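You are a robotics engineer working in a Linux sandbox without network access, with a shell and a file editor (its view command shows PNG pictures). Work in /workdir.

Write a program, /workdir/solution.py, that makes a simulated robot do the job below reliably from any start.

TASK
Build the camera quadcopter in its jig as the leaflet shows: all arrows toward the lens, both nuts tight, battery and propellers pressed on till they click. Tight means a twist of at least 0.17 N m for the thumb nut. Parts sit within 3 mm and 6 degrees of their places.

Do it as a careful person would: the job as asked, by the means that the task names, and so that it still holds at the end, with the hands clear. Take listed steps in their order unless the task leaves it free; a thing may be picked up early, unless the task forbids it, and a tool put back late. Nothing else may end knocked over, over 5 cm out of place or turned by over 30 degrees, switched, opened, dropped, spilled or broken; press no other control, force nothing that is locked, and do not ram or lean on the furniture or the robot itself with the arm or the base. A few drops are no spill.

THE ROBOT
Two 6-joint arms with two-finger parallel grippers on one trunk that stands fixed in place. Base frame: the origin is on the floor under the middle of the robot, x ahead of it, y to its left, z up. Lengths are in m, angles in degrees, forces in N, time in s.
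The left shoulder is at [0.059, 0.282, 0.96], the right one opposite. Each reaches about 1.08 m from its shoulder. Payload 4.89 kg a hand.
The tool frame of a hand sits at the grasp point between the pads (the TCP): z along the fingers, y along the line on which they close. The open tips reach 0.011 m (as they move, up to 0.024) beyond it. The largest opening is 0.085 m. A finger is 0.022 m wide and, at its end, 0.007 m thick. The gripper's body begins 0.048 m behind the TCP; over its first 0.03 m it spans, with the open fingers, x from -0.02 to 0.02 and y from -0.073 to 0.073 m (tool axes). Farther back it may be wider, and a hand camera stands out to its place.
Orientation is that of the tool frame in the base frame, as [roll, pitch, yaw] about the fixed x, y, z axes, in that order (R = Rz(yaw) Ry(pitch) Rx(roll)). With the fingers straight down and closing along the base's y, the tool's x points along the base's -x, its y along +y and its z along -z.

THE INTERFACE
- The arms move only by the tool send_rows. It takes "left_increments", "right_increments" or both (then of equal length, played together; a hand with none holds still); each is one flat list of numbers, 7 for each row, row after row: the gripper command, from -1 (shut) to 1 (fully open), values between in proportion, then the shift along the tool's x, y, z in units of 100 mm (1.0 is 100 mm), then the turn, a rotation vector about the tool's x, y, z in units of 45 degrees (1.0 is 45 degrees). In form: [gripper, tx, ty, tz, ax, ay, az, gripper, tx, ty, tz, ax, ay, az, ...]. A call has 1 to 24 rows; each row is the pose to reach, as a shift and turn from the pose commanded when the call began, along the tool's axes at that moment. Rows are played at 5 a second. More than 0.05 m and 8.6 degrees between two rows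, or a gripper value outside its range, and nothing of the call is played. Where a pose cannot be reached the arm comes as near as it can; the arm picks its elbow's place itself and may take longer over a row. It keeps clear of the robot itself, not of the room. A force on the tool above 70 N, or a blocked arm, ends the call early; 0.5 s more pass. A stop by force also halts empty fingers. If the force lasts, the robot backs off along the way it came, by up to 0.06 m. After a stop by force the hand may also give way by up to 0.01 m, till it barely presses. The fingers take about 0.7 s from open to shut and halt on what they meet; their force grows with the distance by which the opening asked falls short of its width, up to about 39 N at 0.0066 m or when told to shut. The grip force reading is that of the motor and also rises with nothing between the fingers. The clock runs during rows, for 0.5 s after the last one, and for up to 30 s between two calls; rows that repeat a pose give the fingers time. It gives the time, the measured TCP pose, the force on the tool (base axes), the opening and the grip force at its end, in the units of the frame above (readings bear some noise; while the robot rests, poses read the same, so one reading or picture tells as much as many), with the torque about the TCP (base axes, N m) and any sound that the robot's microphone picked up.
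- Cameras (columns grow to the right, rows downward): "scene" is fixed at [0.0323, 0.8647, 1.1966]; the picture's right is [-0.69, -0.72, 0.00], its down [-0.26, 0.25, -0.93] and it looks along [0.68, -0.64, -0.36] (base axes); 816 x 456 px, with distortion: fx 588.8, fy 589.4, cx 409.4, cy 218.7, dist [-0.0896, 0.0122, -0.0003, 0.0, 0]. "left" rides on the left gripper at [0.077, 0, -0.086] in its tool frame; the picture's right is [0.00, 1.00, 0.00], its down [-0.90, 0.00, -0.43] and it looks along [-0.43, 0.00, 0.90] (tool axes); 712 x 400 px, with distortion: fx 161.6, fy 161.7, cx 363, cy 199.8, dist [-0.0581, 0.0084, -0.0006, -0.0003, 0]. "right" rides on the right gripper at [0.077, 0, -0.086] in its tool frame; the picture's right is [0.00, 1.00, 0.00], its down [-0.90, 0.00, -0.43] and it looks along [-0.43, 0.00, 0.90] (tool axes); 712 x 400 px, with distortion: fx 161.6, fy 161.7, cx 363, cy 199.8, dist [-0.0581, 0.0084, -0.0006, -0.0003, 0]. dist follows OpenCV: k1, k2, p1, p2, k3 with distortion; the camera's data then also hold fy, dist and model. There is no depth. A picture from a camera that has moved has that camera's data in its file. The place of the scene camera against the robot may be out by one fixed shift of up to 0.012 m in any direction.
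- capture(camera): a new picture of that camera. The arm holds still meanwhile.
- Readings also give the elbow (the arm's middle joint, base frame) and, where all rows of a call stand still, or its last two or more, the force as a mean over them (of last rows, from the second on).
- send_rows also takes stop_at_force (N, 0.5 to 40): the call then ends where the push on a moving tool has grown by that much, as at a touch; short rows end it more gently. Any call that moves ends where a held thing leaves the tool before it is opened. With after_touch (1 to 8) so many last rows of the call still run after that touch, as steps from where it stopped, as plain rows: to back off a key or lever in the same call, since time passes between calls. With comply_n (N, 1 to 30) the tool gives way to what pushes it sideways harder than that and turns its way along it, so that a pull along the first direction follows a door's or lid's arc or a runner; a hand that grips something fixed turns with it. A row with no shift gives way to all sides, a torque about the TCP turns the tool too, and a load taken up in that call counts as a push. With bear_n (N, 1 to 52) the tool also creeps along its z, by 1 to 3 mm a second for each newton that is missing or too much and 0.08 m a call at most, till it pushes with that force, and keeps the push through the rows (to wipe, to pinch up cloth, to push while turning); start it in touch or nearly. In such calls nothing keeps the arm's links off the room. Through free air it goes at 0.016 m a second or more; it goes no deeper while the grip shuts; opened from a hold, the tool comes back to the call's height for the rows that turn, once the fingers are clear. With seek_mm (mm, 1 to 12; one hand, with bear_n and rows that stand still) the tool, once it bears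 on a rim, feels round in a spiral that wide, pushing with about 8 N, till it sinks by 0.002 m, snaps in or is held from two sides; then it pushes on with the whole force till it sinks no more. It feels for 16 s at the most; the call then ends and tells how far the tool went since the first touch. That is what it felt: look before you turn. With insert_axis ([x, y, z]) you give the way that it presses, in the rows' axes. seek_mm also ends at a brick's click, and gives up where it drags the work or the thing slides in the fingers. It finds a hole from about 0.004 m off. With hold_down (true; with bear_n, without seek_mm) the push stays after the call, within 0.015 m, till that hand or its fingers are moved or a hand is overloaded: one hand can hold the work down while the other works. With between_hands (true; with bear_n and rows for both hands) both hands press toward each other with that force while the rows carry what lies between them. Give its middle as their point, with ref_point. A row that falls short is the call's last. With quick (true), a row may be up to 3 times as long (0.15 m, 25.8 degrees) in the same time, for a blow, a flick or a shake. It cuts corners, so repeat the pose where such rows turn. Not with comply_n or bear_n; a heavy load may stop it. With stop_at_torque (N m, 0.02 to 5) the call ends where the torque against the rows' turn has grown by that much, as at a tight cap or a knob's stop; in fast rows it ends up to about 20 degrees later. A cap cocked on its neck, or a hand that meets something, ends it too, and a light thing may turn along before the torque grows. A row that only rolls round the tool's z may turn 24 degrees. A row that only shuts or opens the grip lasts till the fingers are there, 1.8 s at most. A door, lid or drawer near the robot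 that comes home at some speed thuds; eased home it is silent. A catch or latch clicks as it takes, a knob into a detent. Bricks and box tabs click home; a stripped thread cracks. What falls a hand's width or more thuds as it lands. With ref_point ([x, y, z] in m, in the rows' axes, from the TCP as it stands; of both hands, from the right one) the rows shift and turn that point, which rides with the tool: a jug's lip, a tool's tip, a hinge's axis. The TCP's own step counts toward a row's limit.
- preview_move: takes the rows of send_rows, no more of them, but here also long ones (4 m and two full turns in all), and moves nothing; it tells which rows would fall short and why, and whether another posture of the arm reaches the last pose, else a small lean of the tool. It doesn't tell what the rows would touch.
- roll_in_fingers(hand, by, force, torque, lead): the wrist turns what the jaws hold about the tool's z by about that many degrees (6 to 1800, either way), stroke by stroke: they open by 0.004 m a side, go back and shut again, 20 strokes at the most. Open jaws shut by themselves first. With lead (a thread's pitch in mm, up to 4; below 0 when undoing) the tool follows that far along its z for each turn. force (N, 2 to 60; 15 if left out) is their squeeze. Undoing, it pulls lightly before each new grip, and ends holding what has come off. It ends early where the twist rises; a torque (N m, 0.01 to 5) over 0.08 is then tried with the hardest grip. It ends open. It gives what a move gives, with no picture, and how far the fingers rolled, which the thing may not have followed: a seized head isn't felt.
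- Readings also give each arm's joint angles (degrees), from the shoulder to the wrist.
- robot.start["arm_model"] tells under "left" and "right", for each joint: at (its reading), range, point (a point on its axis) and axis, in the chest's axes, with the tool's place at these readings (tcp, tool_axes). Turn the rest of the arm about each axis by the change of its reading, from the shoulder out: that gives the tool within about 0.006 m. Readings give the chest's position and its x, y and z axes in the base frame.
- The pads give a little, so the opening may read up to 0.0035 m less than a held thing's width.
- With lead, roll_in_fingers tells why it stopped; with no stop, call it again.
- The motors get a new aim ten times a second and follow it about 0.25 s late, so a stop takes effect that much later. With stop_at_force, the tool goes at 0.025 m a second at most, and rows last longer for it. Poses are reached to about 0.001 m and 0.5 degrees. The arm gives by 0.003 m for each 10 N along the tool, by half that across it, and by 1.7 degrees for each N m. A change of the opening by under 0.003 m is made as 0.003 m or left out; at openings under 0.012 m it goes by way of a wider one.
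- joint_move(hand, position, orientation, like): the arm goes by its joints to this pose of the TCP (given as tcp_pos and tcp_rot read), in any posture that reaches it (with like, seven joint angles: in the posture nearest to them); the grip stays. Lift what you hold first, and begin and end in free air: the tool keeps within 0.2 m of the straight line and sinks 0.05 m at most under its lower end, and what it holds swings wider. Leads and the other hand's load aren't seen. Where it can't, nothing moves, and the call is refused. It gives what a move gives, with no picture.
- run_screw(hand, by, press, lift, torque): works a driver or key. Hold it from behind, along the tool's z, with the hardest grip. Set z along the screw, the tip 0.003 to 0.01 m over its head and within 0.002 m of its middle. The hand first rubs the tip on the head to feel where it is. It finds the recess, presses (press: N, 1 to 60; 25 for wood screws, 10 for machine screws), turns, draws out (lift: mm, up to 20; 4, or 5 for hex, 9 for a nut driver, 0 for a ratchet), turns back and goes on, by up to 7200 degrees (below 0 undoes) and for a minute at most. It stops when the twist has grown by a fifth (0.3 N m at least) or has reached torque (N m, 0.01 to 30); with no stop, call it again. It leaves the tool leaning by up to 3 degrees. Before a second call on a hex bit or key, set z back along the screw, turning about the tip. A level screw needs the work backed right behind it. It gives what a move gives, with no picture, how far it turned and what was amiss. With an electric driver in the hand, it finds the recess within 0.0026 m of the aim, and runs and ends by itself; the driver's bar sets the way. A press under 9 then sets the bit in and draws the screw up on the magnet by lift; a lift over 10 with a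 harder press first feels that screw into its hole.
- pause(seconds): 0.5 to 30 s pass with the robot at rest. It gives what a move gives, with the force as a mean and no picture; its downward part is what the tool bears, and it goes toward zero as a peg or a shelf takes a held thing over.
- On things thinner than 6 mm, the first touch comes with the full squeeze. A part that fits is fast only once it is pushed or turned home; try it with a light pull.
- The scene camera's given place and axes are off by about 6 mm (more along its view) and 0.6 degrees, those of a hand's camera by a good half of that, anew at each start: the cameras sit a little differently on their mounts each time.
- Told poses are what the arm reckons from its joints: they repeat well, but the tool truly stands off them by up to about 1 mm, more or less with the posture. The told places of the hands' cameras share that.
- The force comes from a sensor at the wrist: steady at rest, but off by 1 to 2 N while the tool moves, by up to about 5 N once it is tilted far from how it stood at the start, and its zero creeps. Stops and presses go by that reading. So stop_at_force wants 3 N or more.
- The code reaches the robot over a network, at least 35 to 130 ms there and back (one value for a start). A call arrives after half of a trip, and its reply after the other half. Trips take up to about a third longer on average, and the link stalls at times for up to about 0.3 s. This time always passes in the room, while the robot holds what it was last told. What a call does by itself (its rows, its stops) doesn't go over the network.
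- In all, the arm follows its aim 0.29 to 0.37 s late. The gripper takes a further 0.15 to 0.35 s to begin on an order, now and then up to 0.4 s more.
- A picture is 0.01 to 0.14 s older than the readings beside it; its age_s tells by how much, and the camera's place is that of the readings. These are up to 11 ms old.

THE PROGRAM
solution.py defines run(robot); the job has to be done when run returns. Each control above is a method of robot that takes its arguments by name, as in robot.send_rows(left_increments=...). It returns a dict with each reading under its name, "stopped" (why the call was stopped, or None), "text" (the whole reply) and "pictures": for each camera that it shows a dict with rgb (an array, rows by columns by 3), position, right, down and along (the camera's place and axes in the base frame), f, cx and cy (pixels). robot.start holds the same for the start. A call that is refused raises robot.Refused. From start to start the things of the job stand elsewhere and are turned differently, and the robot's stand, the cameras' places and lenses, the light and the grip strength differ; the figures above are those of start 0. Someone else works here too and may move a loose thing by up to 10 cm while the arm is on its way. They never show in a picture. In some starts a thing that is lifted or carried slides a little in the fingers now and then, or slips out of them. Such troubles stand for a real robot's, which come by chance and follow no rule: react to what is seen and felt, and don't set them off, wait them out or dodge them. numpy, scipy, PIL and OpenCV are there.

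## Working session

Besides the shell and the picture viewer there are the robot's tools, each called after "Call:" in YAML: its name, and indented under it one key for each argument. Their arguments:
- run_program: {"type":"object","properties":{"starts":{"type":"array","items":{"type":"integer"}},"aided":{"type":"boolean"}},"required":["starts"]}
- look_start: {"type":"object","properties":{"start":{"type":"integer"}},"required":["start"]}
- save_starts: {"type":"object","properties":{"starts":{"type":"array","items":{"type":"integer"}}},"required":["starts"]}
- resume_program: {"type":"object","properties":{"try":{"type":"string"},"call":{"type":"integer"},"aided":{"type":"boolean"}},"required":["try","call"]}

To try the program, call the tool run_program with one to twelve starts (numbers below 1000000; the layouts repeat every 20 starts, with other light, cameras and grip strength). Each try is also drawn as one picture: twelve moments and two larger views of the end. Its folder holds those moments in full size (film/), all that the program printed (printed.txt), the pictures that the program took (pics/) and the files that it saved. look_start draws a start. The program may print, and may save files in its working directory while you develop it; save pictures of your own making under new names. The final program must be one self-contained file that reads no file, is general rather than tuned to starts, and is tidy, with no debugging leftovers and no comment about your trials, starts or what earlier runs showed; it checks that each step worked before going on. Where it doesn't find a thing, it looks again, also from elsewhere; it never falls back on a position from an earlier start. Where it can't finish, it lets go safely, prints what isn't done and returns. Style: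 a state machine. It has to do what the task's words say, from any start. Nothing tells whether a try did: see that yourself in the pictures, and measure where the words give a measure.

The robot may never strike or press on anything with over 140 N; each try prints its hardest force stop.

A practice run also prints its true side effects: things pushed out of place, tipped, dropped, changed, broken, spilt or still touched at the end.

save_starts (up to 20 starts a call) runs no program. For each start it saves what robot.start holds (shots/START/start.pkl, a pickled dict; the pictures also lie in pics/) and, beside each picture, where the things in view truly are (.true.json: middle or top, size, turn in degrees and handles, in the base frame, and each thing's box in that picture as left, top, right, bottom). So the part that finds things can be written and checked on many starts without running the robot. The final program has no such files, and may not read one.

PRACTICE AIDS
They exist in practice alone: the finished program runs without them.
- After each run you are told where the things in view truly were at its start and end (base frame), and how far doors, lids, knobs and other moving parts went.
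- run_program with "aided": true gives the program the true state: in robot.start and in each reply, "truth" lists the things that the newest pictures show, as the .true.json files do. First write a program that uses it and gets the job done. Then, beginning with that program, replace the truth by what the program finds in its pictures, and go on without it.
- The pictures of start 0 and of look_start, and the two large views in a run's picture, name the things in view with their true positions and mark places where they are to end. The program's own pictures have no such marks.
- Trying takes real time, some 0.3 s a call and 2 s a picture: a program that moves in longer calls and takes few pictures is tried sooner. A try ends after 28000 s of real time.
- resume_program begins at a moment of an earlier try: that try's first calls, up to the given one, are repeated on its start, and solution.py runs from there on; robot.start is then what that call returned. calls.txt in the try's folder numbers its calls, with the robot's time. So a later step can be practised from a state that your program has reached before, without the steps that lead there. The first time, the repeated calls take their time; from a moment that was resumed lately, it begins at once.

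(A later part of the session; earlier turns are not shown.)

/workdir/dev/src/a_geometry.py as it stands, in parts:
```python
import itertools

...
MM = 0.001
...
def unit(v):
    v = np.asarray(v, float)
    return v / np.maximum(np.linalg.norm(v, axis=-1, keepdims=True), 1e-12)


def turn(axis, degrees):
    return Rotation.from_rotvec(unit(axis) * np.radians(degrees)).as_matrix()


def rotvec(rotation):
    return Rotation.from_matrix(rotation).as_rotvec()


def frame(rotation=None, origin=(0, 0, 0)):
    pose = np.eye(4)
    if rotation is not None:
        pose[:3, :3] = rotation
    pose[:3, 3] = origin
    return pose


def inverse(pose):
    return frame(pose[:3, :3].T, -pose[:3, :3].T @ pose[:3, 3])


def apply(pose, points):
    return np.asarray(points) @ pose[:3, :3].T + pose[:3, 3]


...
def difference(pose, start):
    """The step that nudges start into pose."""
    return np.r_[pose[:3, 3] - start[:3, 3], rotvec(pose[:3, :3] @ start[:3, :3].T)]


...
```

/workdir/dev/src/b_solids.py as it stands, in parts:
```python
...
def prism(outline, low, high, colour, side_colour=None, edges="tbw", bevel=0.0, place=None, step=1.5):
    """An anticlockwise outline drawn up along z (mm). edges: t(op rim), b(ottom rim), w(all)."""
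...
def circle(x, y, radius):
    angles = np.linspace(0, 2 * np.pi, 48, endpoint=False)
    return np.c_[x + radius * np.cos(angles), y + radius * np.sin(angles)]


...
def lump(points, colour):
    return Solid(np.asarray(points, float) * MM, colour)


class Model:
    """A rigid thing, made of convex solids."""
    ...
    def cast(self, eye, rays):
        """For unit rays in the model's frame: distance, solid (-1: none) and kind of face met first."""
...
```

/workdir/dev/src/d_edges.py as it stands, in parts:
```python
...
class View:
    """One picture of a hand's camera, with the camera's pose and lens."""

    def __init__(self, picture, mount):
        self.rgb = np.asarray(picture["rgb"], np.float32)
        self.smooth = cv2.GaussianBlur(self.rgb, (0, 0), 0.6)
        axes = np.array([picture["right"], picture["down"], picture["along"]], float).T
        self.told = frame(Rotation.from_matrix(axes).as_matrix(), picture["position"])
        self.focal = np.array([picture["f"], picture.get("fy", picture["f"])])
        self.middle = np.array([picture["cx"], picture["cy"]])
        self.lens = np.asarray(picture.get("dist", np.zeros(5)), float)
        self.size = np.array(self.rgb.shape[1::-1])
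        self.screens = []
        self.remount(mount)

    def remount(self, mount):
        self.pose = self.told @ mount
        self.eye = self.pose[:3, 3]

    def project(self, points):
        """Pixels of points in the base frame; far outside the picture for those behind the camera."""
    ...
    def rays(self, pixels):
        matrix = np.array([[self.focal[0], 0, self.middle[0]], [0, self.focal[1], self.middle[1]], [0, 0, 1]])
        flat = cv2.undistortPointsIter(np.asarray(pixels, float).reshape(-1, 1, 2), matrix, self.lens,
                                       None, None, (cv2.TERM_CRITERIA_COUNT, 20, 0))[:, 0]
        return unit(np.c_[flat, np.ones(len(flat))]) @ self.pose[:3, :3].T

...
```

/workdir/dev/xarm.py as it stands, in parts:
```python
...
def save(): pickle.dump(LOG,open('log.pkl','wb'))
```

View /tmp/a.png

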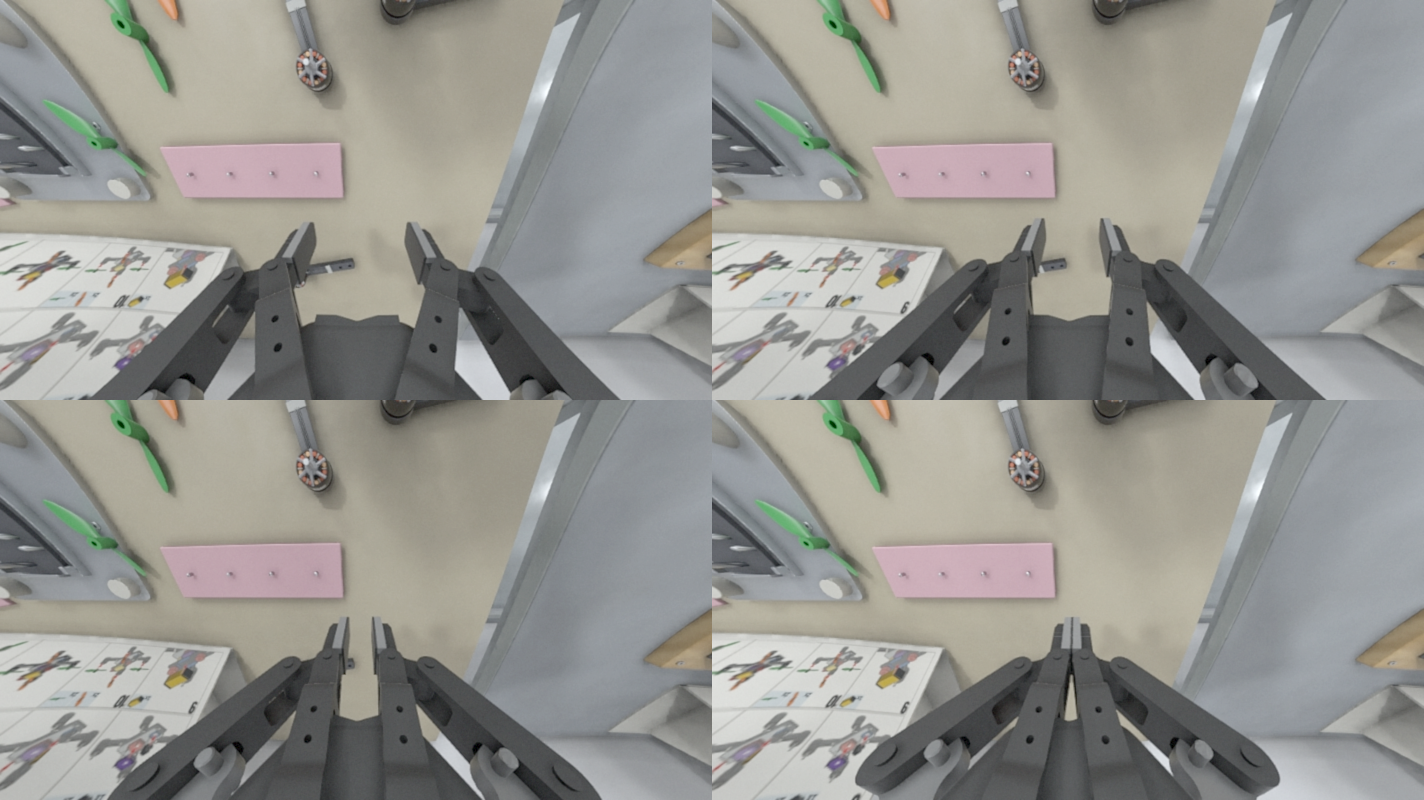

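```bash
cd /workdir; cat > dev/src/c_hand_shape.py <<'EOF'
from b_solids import *  # DEV


# ---------------------------------------------------------------- the shape of a hand

FULL_OPENING = 85 * MM
DOWN = np.diag([-1.0, 1.0, -1.0])
CAMERA = frame(turn(Y, -25.5) @ turn(Z, 90), (77 * MM, 0, -86 * MM))


def tip_reach(opening):
    """How far the fingertips stand beyond the TCP at this opening."""
    return (11 + 57 * (np.sqrt(1 - ((opening / MM / 2 - 5.1) / 57) ** 2) - 0.755)) * MM


@functools.lru_cache(maxsize=None)
def hand_shape(millimetres):
    """The gripper and its camera in the tool frame, at an opening in whole millimetres."""
    w, tip = millimetres / 2, tip_reach(millimetres * MM) / MM
    swing = np.radians(46) * (1 - millimetres / 85)
    crank = np.array([30.6 + 32 * np.cos(swing - 0.13), -83.5 + 32 * np.sin(swing - 0.13)])
    sections = [(11.2, [(w, tip), (w + 7.5, tip), (w + 8.5, tip - 18), (w + 8.5, tip - 38), (w, tip - 38)]),
                (8.5, [(w + 7, tip - 12), (w + 14, tip - 30), (w + 15, tip - 40), (w + 7, tip - 40)]),
                (14, [(w + 1, tip - 39), (w + 13, tip - 37), (w + 30, tip - 45), (w + 32, tip - 54), (w + 1, tip - 50)]),
                (14, [(w + 32, tip - 49), (w + 10, tip - 49), crank + (8, 2), crank + (3, -8), (25, -90)]),
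                (20, [(w + 1, tip - 41), (w + 12, tip - 39), (w + 15, tip - 46), (21, -80), (6, -80)])]
    solids = [lump([(x, side * y, z) for x in (-half, half) for y, z in outline], "hand")
              for side in (-1, 1) for half, outline in sections]
    solids.append(lump([(x * i, y * j, z) for i in (-1, 1) for j in (-1, 1)
                        for x, y, z in ((15, 20, -63), (30, 20, -75), (38, 42, -105))], "hand"))
    return Model(solids)


WRIST = Model([prism(circle(0, 0, 45), -300, -100, "hand", edges=""),
               lump([(x, y, z) for x in (35, 98) for y in (-22, 22) for z in (-125, -80)], "hand")])
EOF
sed -i 's/^import itertools$/import functools\nimport itertools/' dev/src/a_geometry.py
cat > /tmp/t.py <<'EOF'
import sys; sys.path[:0]=['/workdir/dev','/workdir/dev/src']
from d_edges import *
from c_hand_shape import *
import pickle
from PIL import Image
L=[c for c in pickle.load(open('/workdir/runs/004_start0/log.pkl','rb')) if c['tag']=='grip']
print({k:v for k,v in L[0].items() if k not in('rgb','truth')})
mounts=pickle.load(open('/workdir/dev/mounts003.pkl','rb'))
W=Image.new('RGB',(1400,1200))
for i,k in enumerate((0,3,6)):
    c=L[k]; v=View(c,mounts['left']); T=frame(c['tR'],c['tp'])
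    if i==0: print(inverse(T@CAMERA)@v.told)
    px=np.stack(np.meshgrid(np.arange(0,1400)/2+6-.25,np.arange(0,400)/2+200-.25),-1).reshape(-1,2)
    M=hand_shape(round(c['width']*1000))
    d,wh,_=M.cast(apply(inverse(T),v.eye),v.rays(px)@T[:3,:3])
    m=(wh>=0).reshape(400,1400)
    im=cv2.resize((255*(c['rgb'][200:400,6:706]/255)**.6).astype('u1'),None,fx=2,fy=2,interpolation=cv2.INTER_CUBIC)
    im[m^ndimage.binary_erosion(m)]=(255,0,0)
    W.paste(Image.fromarray(im),(0,400*i))
W.save('/tmp/a.png')
EOF
python3 /tmp/t.py
```

```text
{'position': array([0.7834, 0.5599, 0.9459]), 'right': array([-4.0e-04,  1.0e+00, -2.8e-03]), 'down': array([0.9041, 0.0016, 0.4272]), 'along': array([ 0.4272, -0.0025, -0.9041]), 'f': 161.6, 'cx': 363.0, 'cy': 199.8, 'fy': 161.7, 'dist': array([-0.0581,  0.0084, -0.0006, -0.0003,  0.    ]), 'model': 'radial', 'age_s': 0.044, 'tag': 'grip', 'side': 'left', 'tp': array([0.8596, 0.56  , 0.8597]), 'tR': array([[-0.99999238, -0.0017575 , -0.00348453],
       [-0.00174532,  0.99999236, -0.00349674],
       [ 0.00349065, -0.00349063, -0.99998782]]), 'cp': array([0.86, 0.56, 0.86]), 'cR': array([[-1.,  0.,  0.],
       [ 0.,  1.,  0.],
       [ 0.,  0., -1.]]), 'q': [-19.5, 51.0, 0.0, 57.7, 108.5, 89.9, -19.4], 'width': 0.0684}
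[[ 9.99998873e-01 -1.50134341e-03 -2.52099720e-05 -2.66969875e-04]
 [ 1.50133948e-03  9.99998861e-01 -1.55125659e-04  4.22041439e-04]
 [ 2.54428402e-05  1.55087635e-04  9.99999988e-01  2.75447533e-04]
 [ 0.00000000e+00  0.00000000e+00  0.00000000e+00  1.00000000e+00]]
```

View /tmp/a.png

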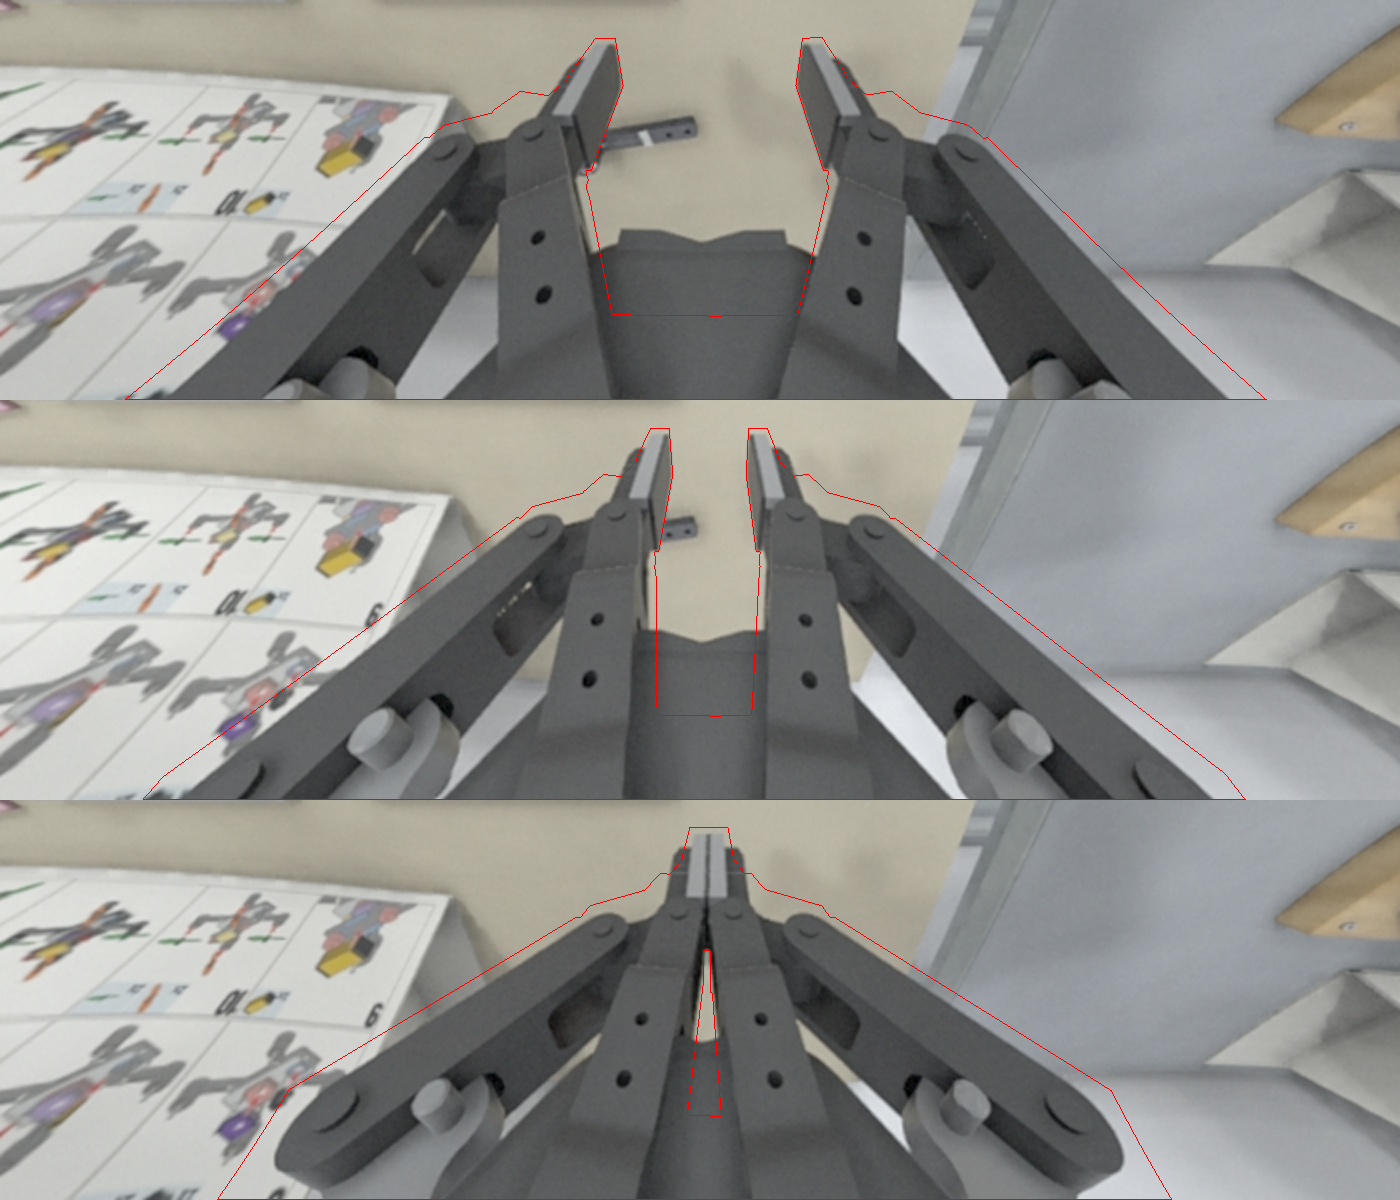

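```bash
cd /workdir; cat > /tmp/t.py <<'EOF'
import sys; sys.path[:0]=['/workdir/dev','/workdir/dev/src']
from d_edges import *
from c_hand_shape import *
import pickle
from PIL import Image,ImageDraw
np.set_printoptions(precision=2,suppress=True)
L=[c for c in pickle.load(open('/workdir/runs/004_start0/log.pkl','rb')) if c['tag']=='grip']
mounts=pickle.load(open('/workdir/dev/mounts003.pkl','rb'))
for k in mounts: print(k,mounts[k][:3,3]*1000,np.degrees(rotvec(mounts[k][:3,:3])))
W=Image.new('RGB',(1500,800))
for i,(k,x0) in enumerate(((0,275),(3,315),(6,335))):
    c=L[k]; v=View(c,mounts['left']); T=frame(c['tR'],c['tp'])
    im=Image.fromarray((255*(c['rgb'][210:290,x0:x0+50]/255)**.6).astype('u1')).resize((500,800),Image.BICUBIC)
    d=ImageDraw.Draw(im); w=c['width']/2; t=tip_reach(c['width'])
    P=np.array([(x,-y,z) for x in(-.011,.011) for y in (w,w+.007) for z in (t,t-.0375)])
    for p in (v.project(apply(T,P))-[x0,210]+.5)*10: d.ellipse([*(p-3),*(p+3)],fill='red')
    W.paste(im,(500*i,0))
W.save('/tmp/a.png')
EOF
python3 /tmp/t.py
```

```text
left [2.85 1.15 3.9 ] [ 0.03 -0.14  0.01]
right [-1.07  0.86  1.11] [ 0.18  0.09 -0.28]
```

View /tmp/a.png

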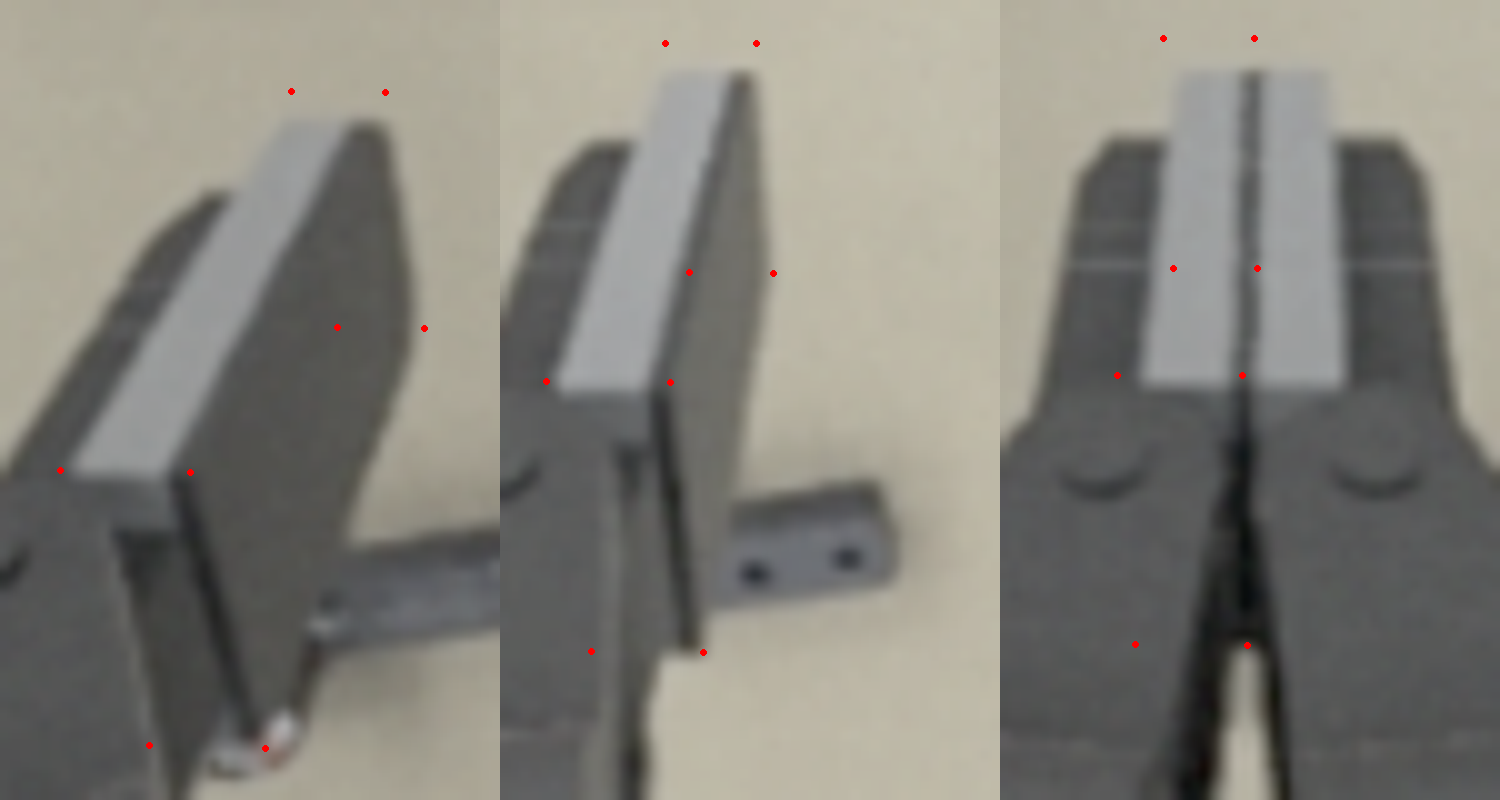

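```bash
cd /workdir; python3 - <<'EOF'
import re
p='dev/src/c_hand_shape.py'; s=open(p).read()
s=s.replace("(8.5, [(w + 7, tip - 12), (w + 14, tip - 30), (w + 15, tip - 40), (w + 7, tip - 40)]),","(8.5, [(w + 7, tip - 9), (w + 12, tip - 13), (w + 15, tip - 40), (w + 7, tip - 40)]),")
s=s.replace("((15, 20, -63), (30, 20, -75), (38, 42, -105))","((20, 24, -48), (26, 34, -78), (38, 42, -105))")
open(p,'w').write(s)
EOF
cat > dev/src/g_motion.py <<'EOF'
from c_hand_shape import *  # DEV
from d_edges import *  # DEV


# ---------------------------------------------------------------- moving a hand

class Setback(Exception):
    """A step did not work out; the job goes on from a new look."""


class Hand:
    """One arm with its gripper and camera."""

    def __init__(self, robot, side):
        self.robot, self.side = robot, side
        chain, chest = robot.start["arm_model"][side], np.array(robot.start["chest position"])
        points, axes = np.array(chain["point"]) + chest, np.array(chain["axis"])
        self.base, self.outward = points[0], np.sign(points[0][1])
        in_plane = points - np.outer(points @ axes[1], axes[1])
        self.span = np.linalg.norm(np.diff(in_plane[2:5], axis=0), axis=1).sum()
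        self.offset = (points[6] - points[0]) @ axes[1]
        self.knuckle = (points[6] - points[5]) @ axes[5] / np.sign((points[6] - points[5]) @ axes[5])
        self.length = abs((chain["tcp"] + chest - points[5]) @ axes[6])
        self.mount = np.eye(4)
        self.read(robot.start)
        self.opening = min(self.width, FULL_OPENING)

    def read(self, reply):
        angles = reply[self.side + "_tcp_rot"]
        self.pose = frame(Rotation.from_euler("xyz", angles, degrees=True).as_matrix(), reply[self.side + "_tcp_pos"])
        self.width = reply[self.side + "_width"]
        self.force = np.array(reply[self.side + "_contact_force"])
        self.reply = reply
        return reply

    def wrist(self, position, pointing):
        """The wrist's centre, the axis that leads to it, and how much of the arm's span is left over."""
        centre = position - self.length * pointing
        flat = (centre - self.base)[:2]
        bearing = np.arctan2(flat[1], flat[0]) - np.arcsin(np.clip(self.offset / np.linalg.norm(flat), -1, 1))
        lateral = np.array([-np.sin(bearing), np.cos(bearing), 0])
        link = unit(np.cross(pointing, lateral))
        stretch = centre - self.knuckle * link - self.base - self.offset * lateral
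        return centre, link, self.span - np.linalg.norm(stretch)

    def roll(self, pose):
        """The last joint's angle at this pose."""
        link = self.wrist(pose[:3, 3], pose[:3, 2])[1]
        return np.degrees(np.arctan2(link @ pose[:3, 1], -link @ pose[:3, 0]))

    def posed(self, position, pointing, roll):
        link = self.wrist(position, pointing)[1]
        return frame(np.c_[-link, np.cross(link, pointing), pointing] @ turn(Z, roll), position)

    def reaches(self, pose, spare=5 * MM):
        centre, _, slack = self.wrist(pose[:3, 3], pose[:3, 2])
        return slack > spare and centre[0] > 0.3 and abs(self.roll(pose)) < 168

    def glide(self, start, goal, pace):
        """Poses from start to goal, a row apart, that never wind the last joint through its stop."""
        rolls = self.roll(start), self.roll(goal)
        distance = np.linalg.norm(goal[:3, 3] - start[:3, 3])
        count = int(np.ceil(max(distance / (48 * MM), abs(rolls[1] - rolls[0]) / 8.3, 1e-6) / pace))
        while True:
            poses = [self.posed(start[:3, 3] + share * (goal[:3, 3] - start[:3, 3]),
                                unit(start[:3, 2] + share * (goal[:3, 2] - start[:3, 2])),
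                                rolls[0] + share * (rolls[1] - rolls[0]))
                     for share in np.arange(1, count + 1) / count]
            turns = [np.linalg.norm(difference(b, a)[3:]) for a, b in zip([start] + poses, poses)]
            if np.degrees(max(turns)) < 8.3 * pace:
                return poses
            count += 1

    def play(self, poses, **options):
        """Send poses as rows, with the opening last asked for. Gives the last reply."""
        while poses:
            steps = [inverse(self.pose) @ pose for pose in poses[:24]]
            turns = np.cumsum([np.linalg.norm(difference(b, a)[3:]) for a, b in zip([np.eye(4)] + steps, steps)])
            steps = steps[:max(1, int((np.degrees(turns) < 175).sum()))]
            grip = np.clip(2 * self.opening / FULL_OPENING - 1, -1, 1)
            rows = [np.r_[grip, step[:3, 3] / 0.1, np.degrees(rotvec(step[:3, :3])) / 45] for step in steps]
            increments = {self.side + "_increments": np.concatenate(rows).tolist()}
            if self.read(self.robot.send_rows(**increments, **options))["stopped"]:
                break
            poses = poses[len(steps):]
        return self.reply

    def move(self, *goals, pace=1.0, settle=1):
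        """Go through free air by way of the goals."""
        poses, start = [], self.pose
        for goal in goals:
            poses += self.glide(start, goal, pace)
            start = goal
        reply = self.play(poses + [start] * settle, quick=pace > 1)
        if reply["stopped"] or np.linalg.norm(self.pose[:3, 3] - start[:3, 3]) > 6 * MM:
            raise Setback(f"the {self.side} hand did not get where it was sent: {reply['stopped']}")

    def set_opening(self, opening):
        self.opening = opening
        self.play([self.pose] * 3)

    def look(self):
        picture = self.robot.capture(camera=self.side)["pictures"][self.side]
        view = View(picture, self.pose, self.mount)
        view.screens = [(hand_shape(int(round(min(self.width, FULL_OPENING) / MM))), self.pose)]
        RECORD.append(dict(picture, side=self.side, tool=self.pose, width=self.width, tag=list(TAG)))  # DEV
        return view
RECORD, TAG = [], []  # DEV
EOF
python3 - <<'EOF'
p='/workdir/dev/src/d_edges.py'; s=open(p).read()
s=s.replace("from b_solids import *  # DEV","from c_hand_shape import *  # DEV")
s=s.replace('''    def __init__(self, picture, mount):''','''    def __init__(self, picture, tool, mount):''')
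s=s.replace('''        axes = np.array([picture["right"], picture["down"], picture["along"]], float).T
        self.told = frame(Rotation.from_matrix(axes).as_matrix(), picture["position"])
''','''        self.tool = tool
''')
s=s.replace("self.pose = self.told @ mount","self.pose = self.tool @ CAMERA @ mount")
open(p,'w').write(s)
p='/workdir/dev/src/g_motion.py'; s=open(p).read()
s=s.replace("self.knuckle = (points[6] - points[5]) @ axes[5] / np.sign((points[6] - points[5]) @ axes[5])","self.knuckle = abs((points[6] - points[5]) @ axes[5])")
open(p,'w').write(s)
EOF
cat > dev/build.py <<'EOF'
"""build.py [--final] [extra.py ...]: join dev/src into solution.py (DEV lines are kept unless --final, DEV imports never)"""
import sys,glob,re,os
final='--final' in sys.argv
extra=[a for a in sys.argv[1:] if not a.startswith('--')]
upto=[a[7:] for a in sys.argv if a.startswith('--upto=')]
files=sorted(glob.glob('/workdir/dev/src/*.py'))
if upto: files=[f for f in files if os.path.basename(f)[0]<=upto[0]]
out=[]
for f in files+extra:
    lines=[l for l in open(f).read().split('\n') if not (l.endswith('# DEV') and (final or re.match(r'from [a-z]_\w+ import',l)))]
    out.append('\n'.join(lines).strip('\n'))
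text='\n\n\n'.join(out)+'\n'
text=re.sub(r'\n{4,}','\n\n\n',text)
compile(text,'solution.py','exec')
open('/workdir/solution.py','w').write(text)
print(len(text.split('\n')),'lines')
EOF
mkdir -p dev/exp; cat > dev/exp/first.py <<'EOF'
import pickle, time, os
def run(robot):
    t0=time.time()
    hands=[Hand(robot,s) for s in ('left','right')]
    hands.sort(key=lambda h:-h.pose[1,3]*h.outward)
    hands.reverse()
    for h in hands:
        goal=frame(turn(Y,-12)@DOWN,(0.65,0.19*h.outward,1.02))
        try: h.move(goal,pace=2)
        except Setback as e: print(e)
        h.look()
    pickle.dump(RECORD,open('log.pkl','wb'))
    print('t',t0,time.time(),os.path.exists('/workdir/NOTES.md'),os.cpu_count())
EOF
python3 - <<'EOF'
import sys,pickle; sys.path[:0]=['/workdir/dev/src']
from g_motion import *
class R: start=pickle.load(open('/workdir/shots/0/start.pkl','rb'))
for s in('left','right'):
    h=Hand(R,s); print(h.base,h.span,h.offset,h.knuckle,h.length,h.roll(h.pose),R.start[s+'_joint angles'],h.wrist(h.pose[:3,3],h.pose[:3,2]))
    p=h.pose@frame(turn(Z,30)); print(h.roll(p), np.abs(h.posed(p[:3,3],p[:3,2],h.roll(p))-p).max())
EOF
python3 dev/build.py dev/exp/first.py
```

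```text
[0.06   0.42   0.9601] 0.8169799360566121 -0.13404004999999997 0.09999010000000007 0.24201022 -0.58453709301477 [0.6, 8.7, 0.0, 94.6, 103.4, 90.0, 0.6] (array([0.60427761, 0.2804    , 1.28960985]), array([ 0.99994644, -0.01020192,  0.00174524]), np.float64(0.26281788516610594))
29.415462906985226 1.1102230246251565e-16
[ 0.06   -0.42    0.9601] 0.8170336084520147 0.13403927999999998 0.10004050999999997 0.2419714 9.938121478170354 [10.0, 0.7, 0.0, 97.8, 98.5, 90.0, 9.9] (array([ 0.5224   , -0.2029   ,  1.3272714]), array([ 9.84994716e-01,  1.72584500e-01, -2.11355056e-17]), np.float64(0.27928207237086133))
39.93812147817035 1.1102230246251565e-16
534 lines
```

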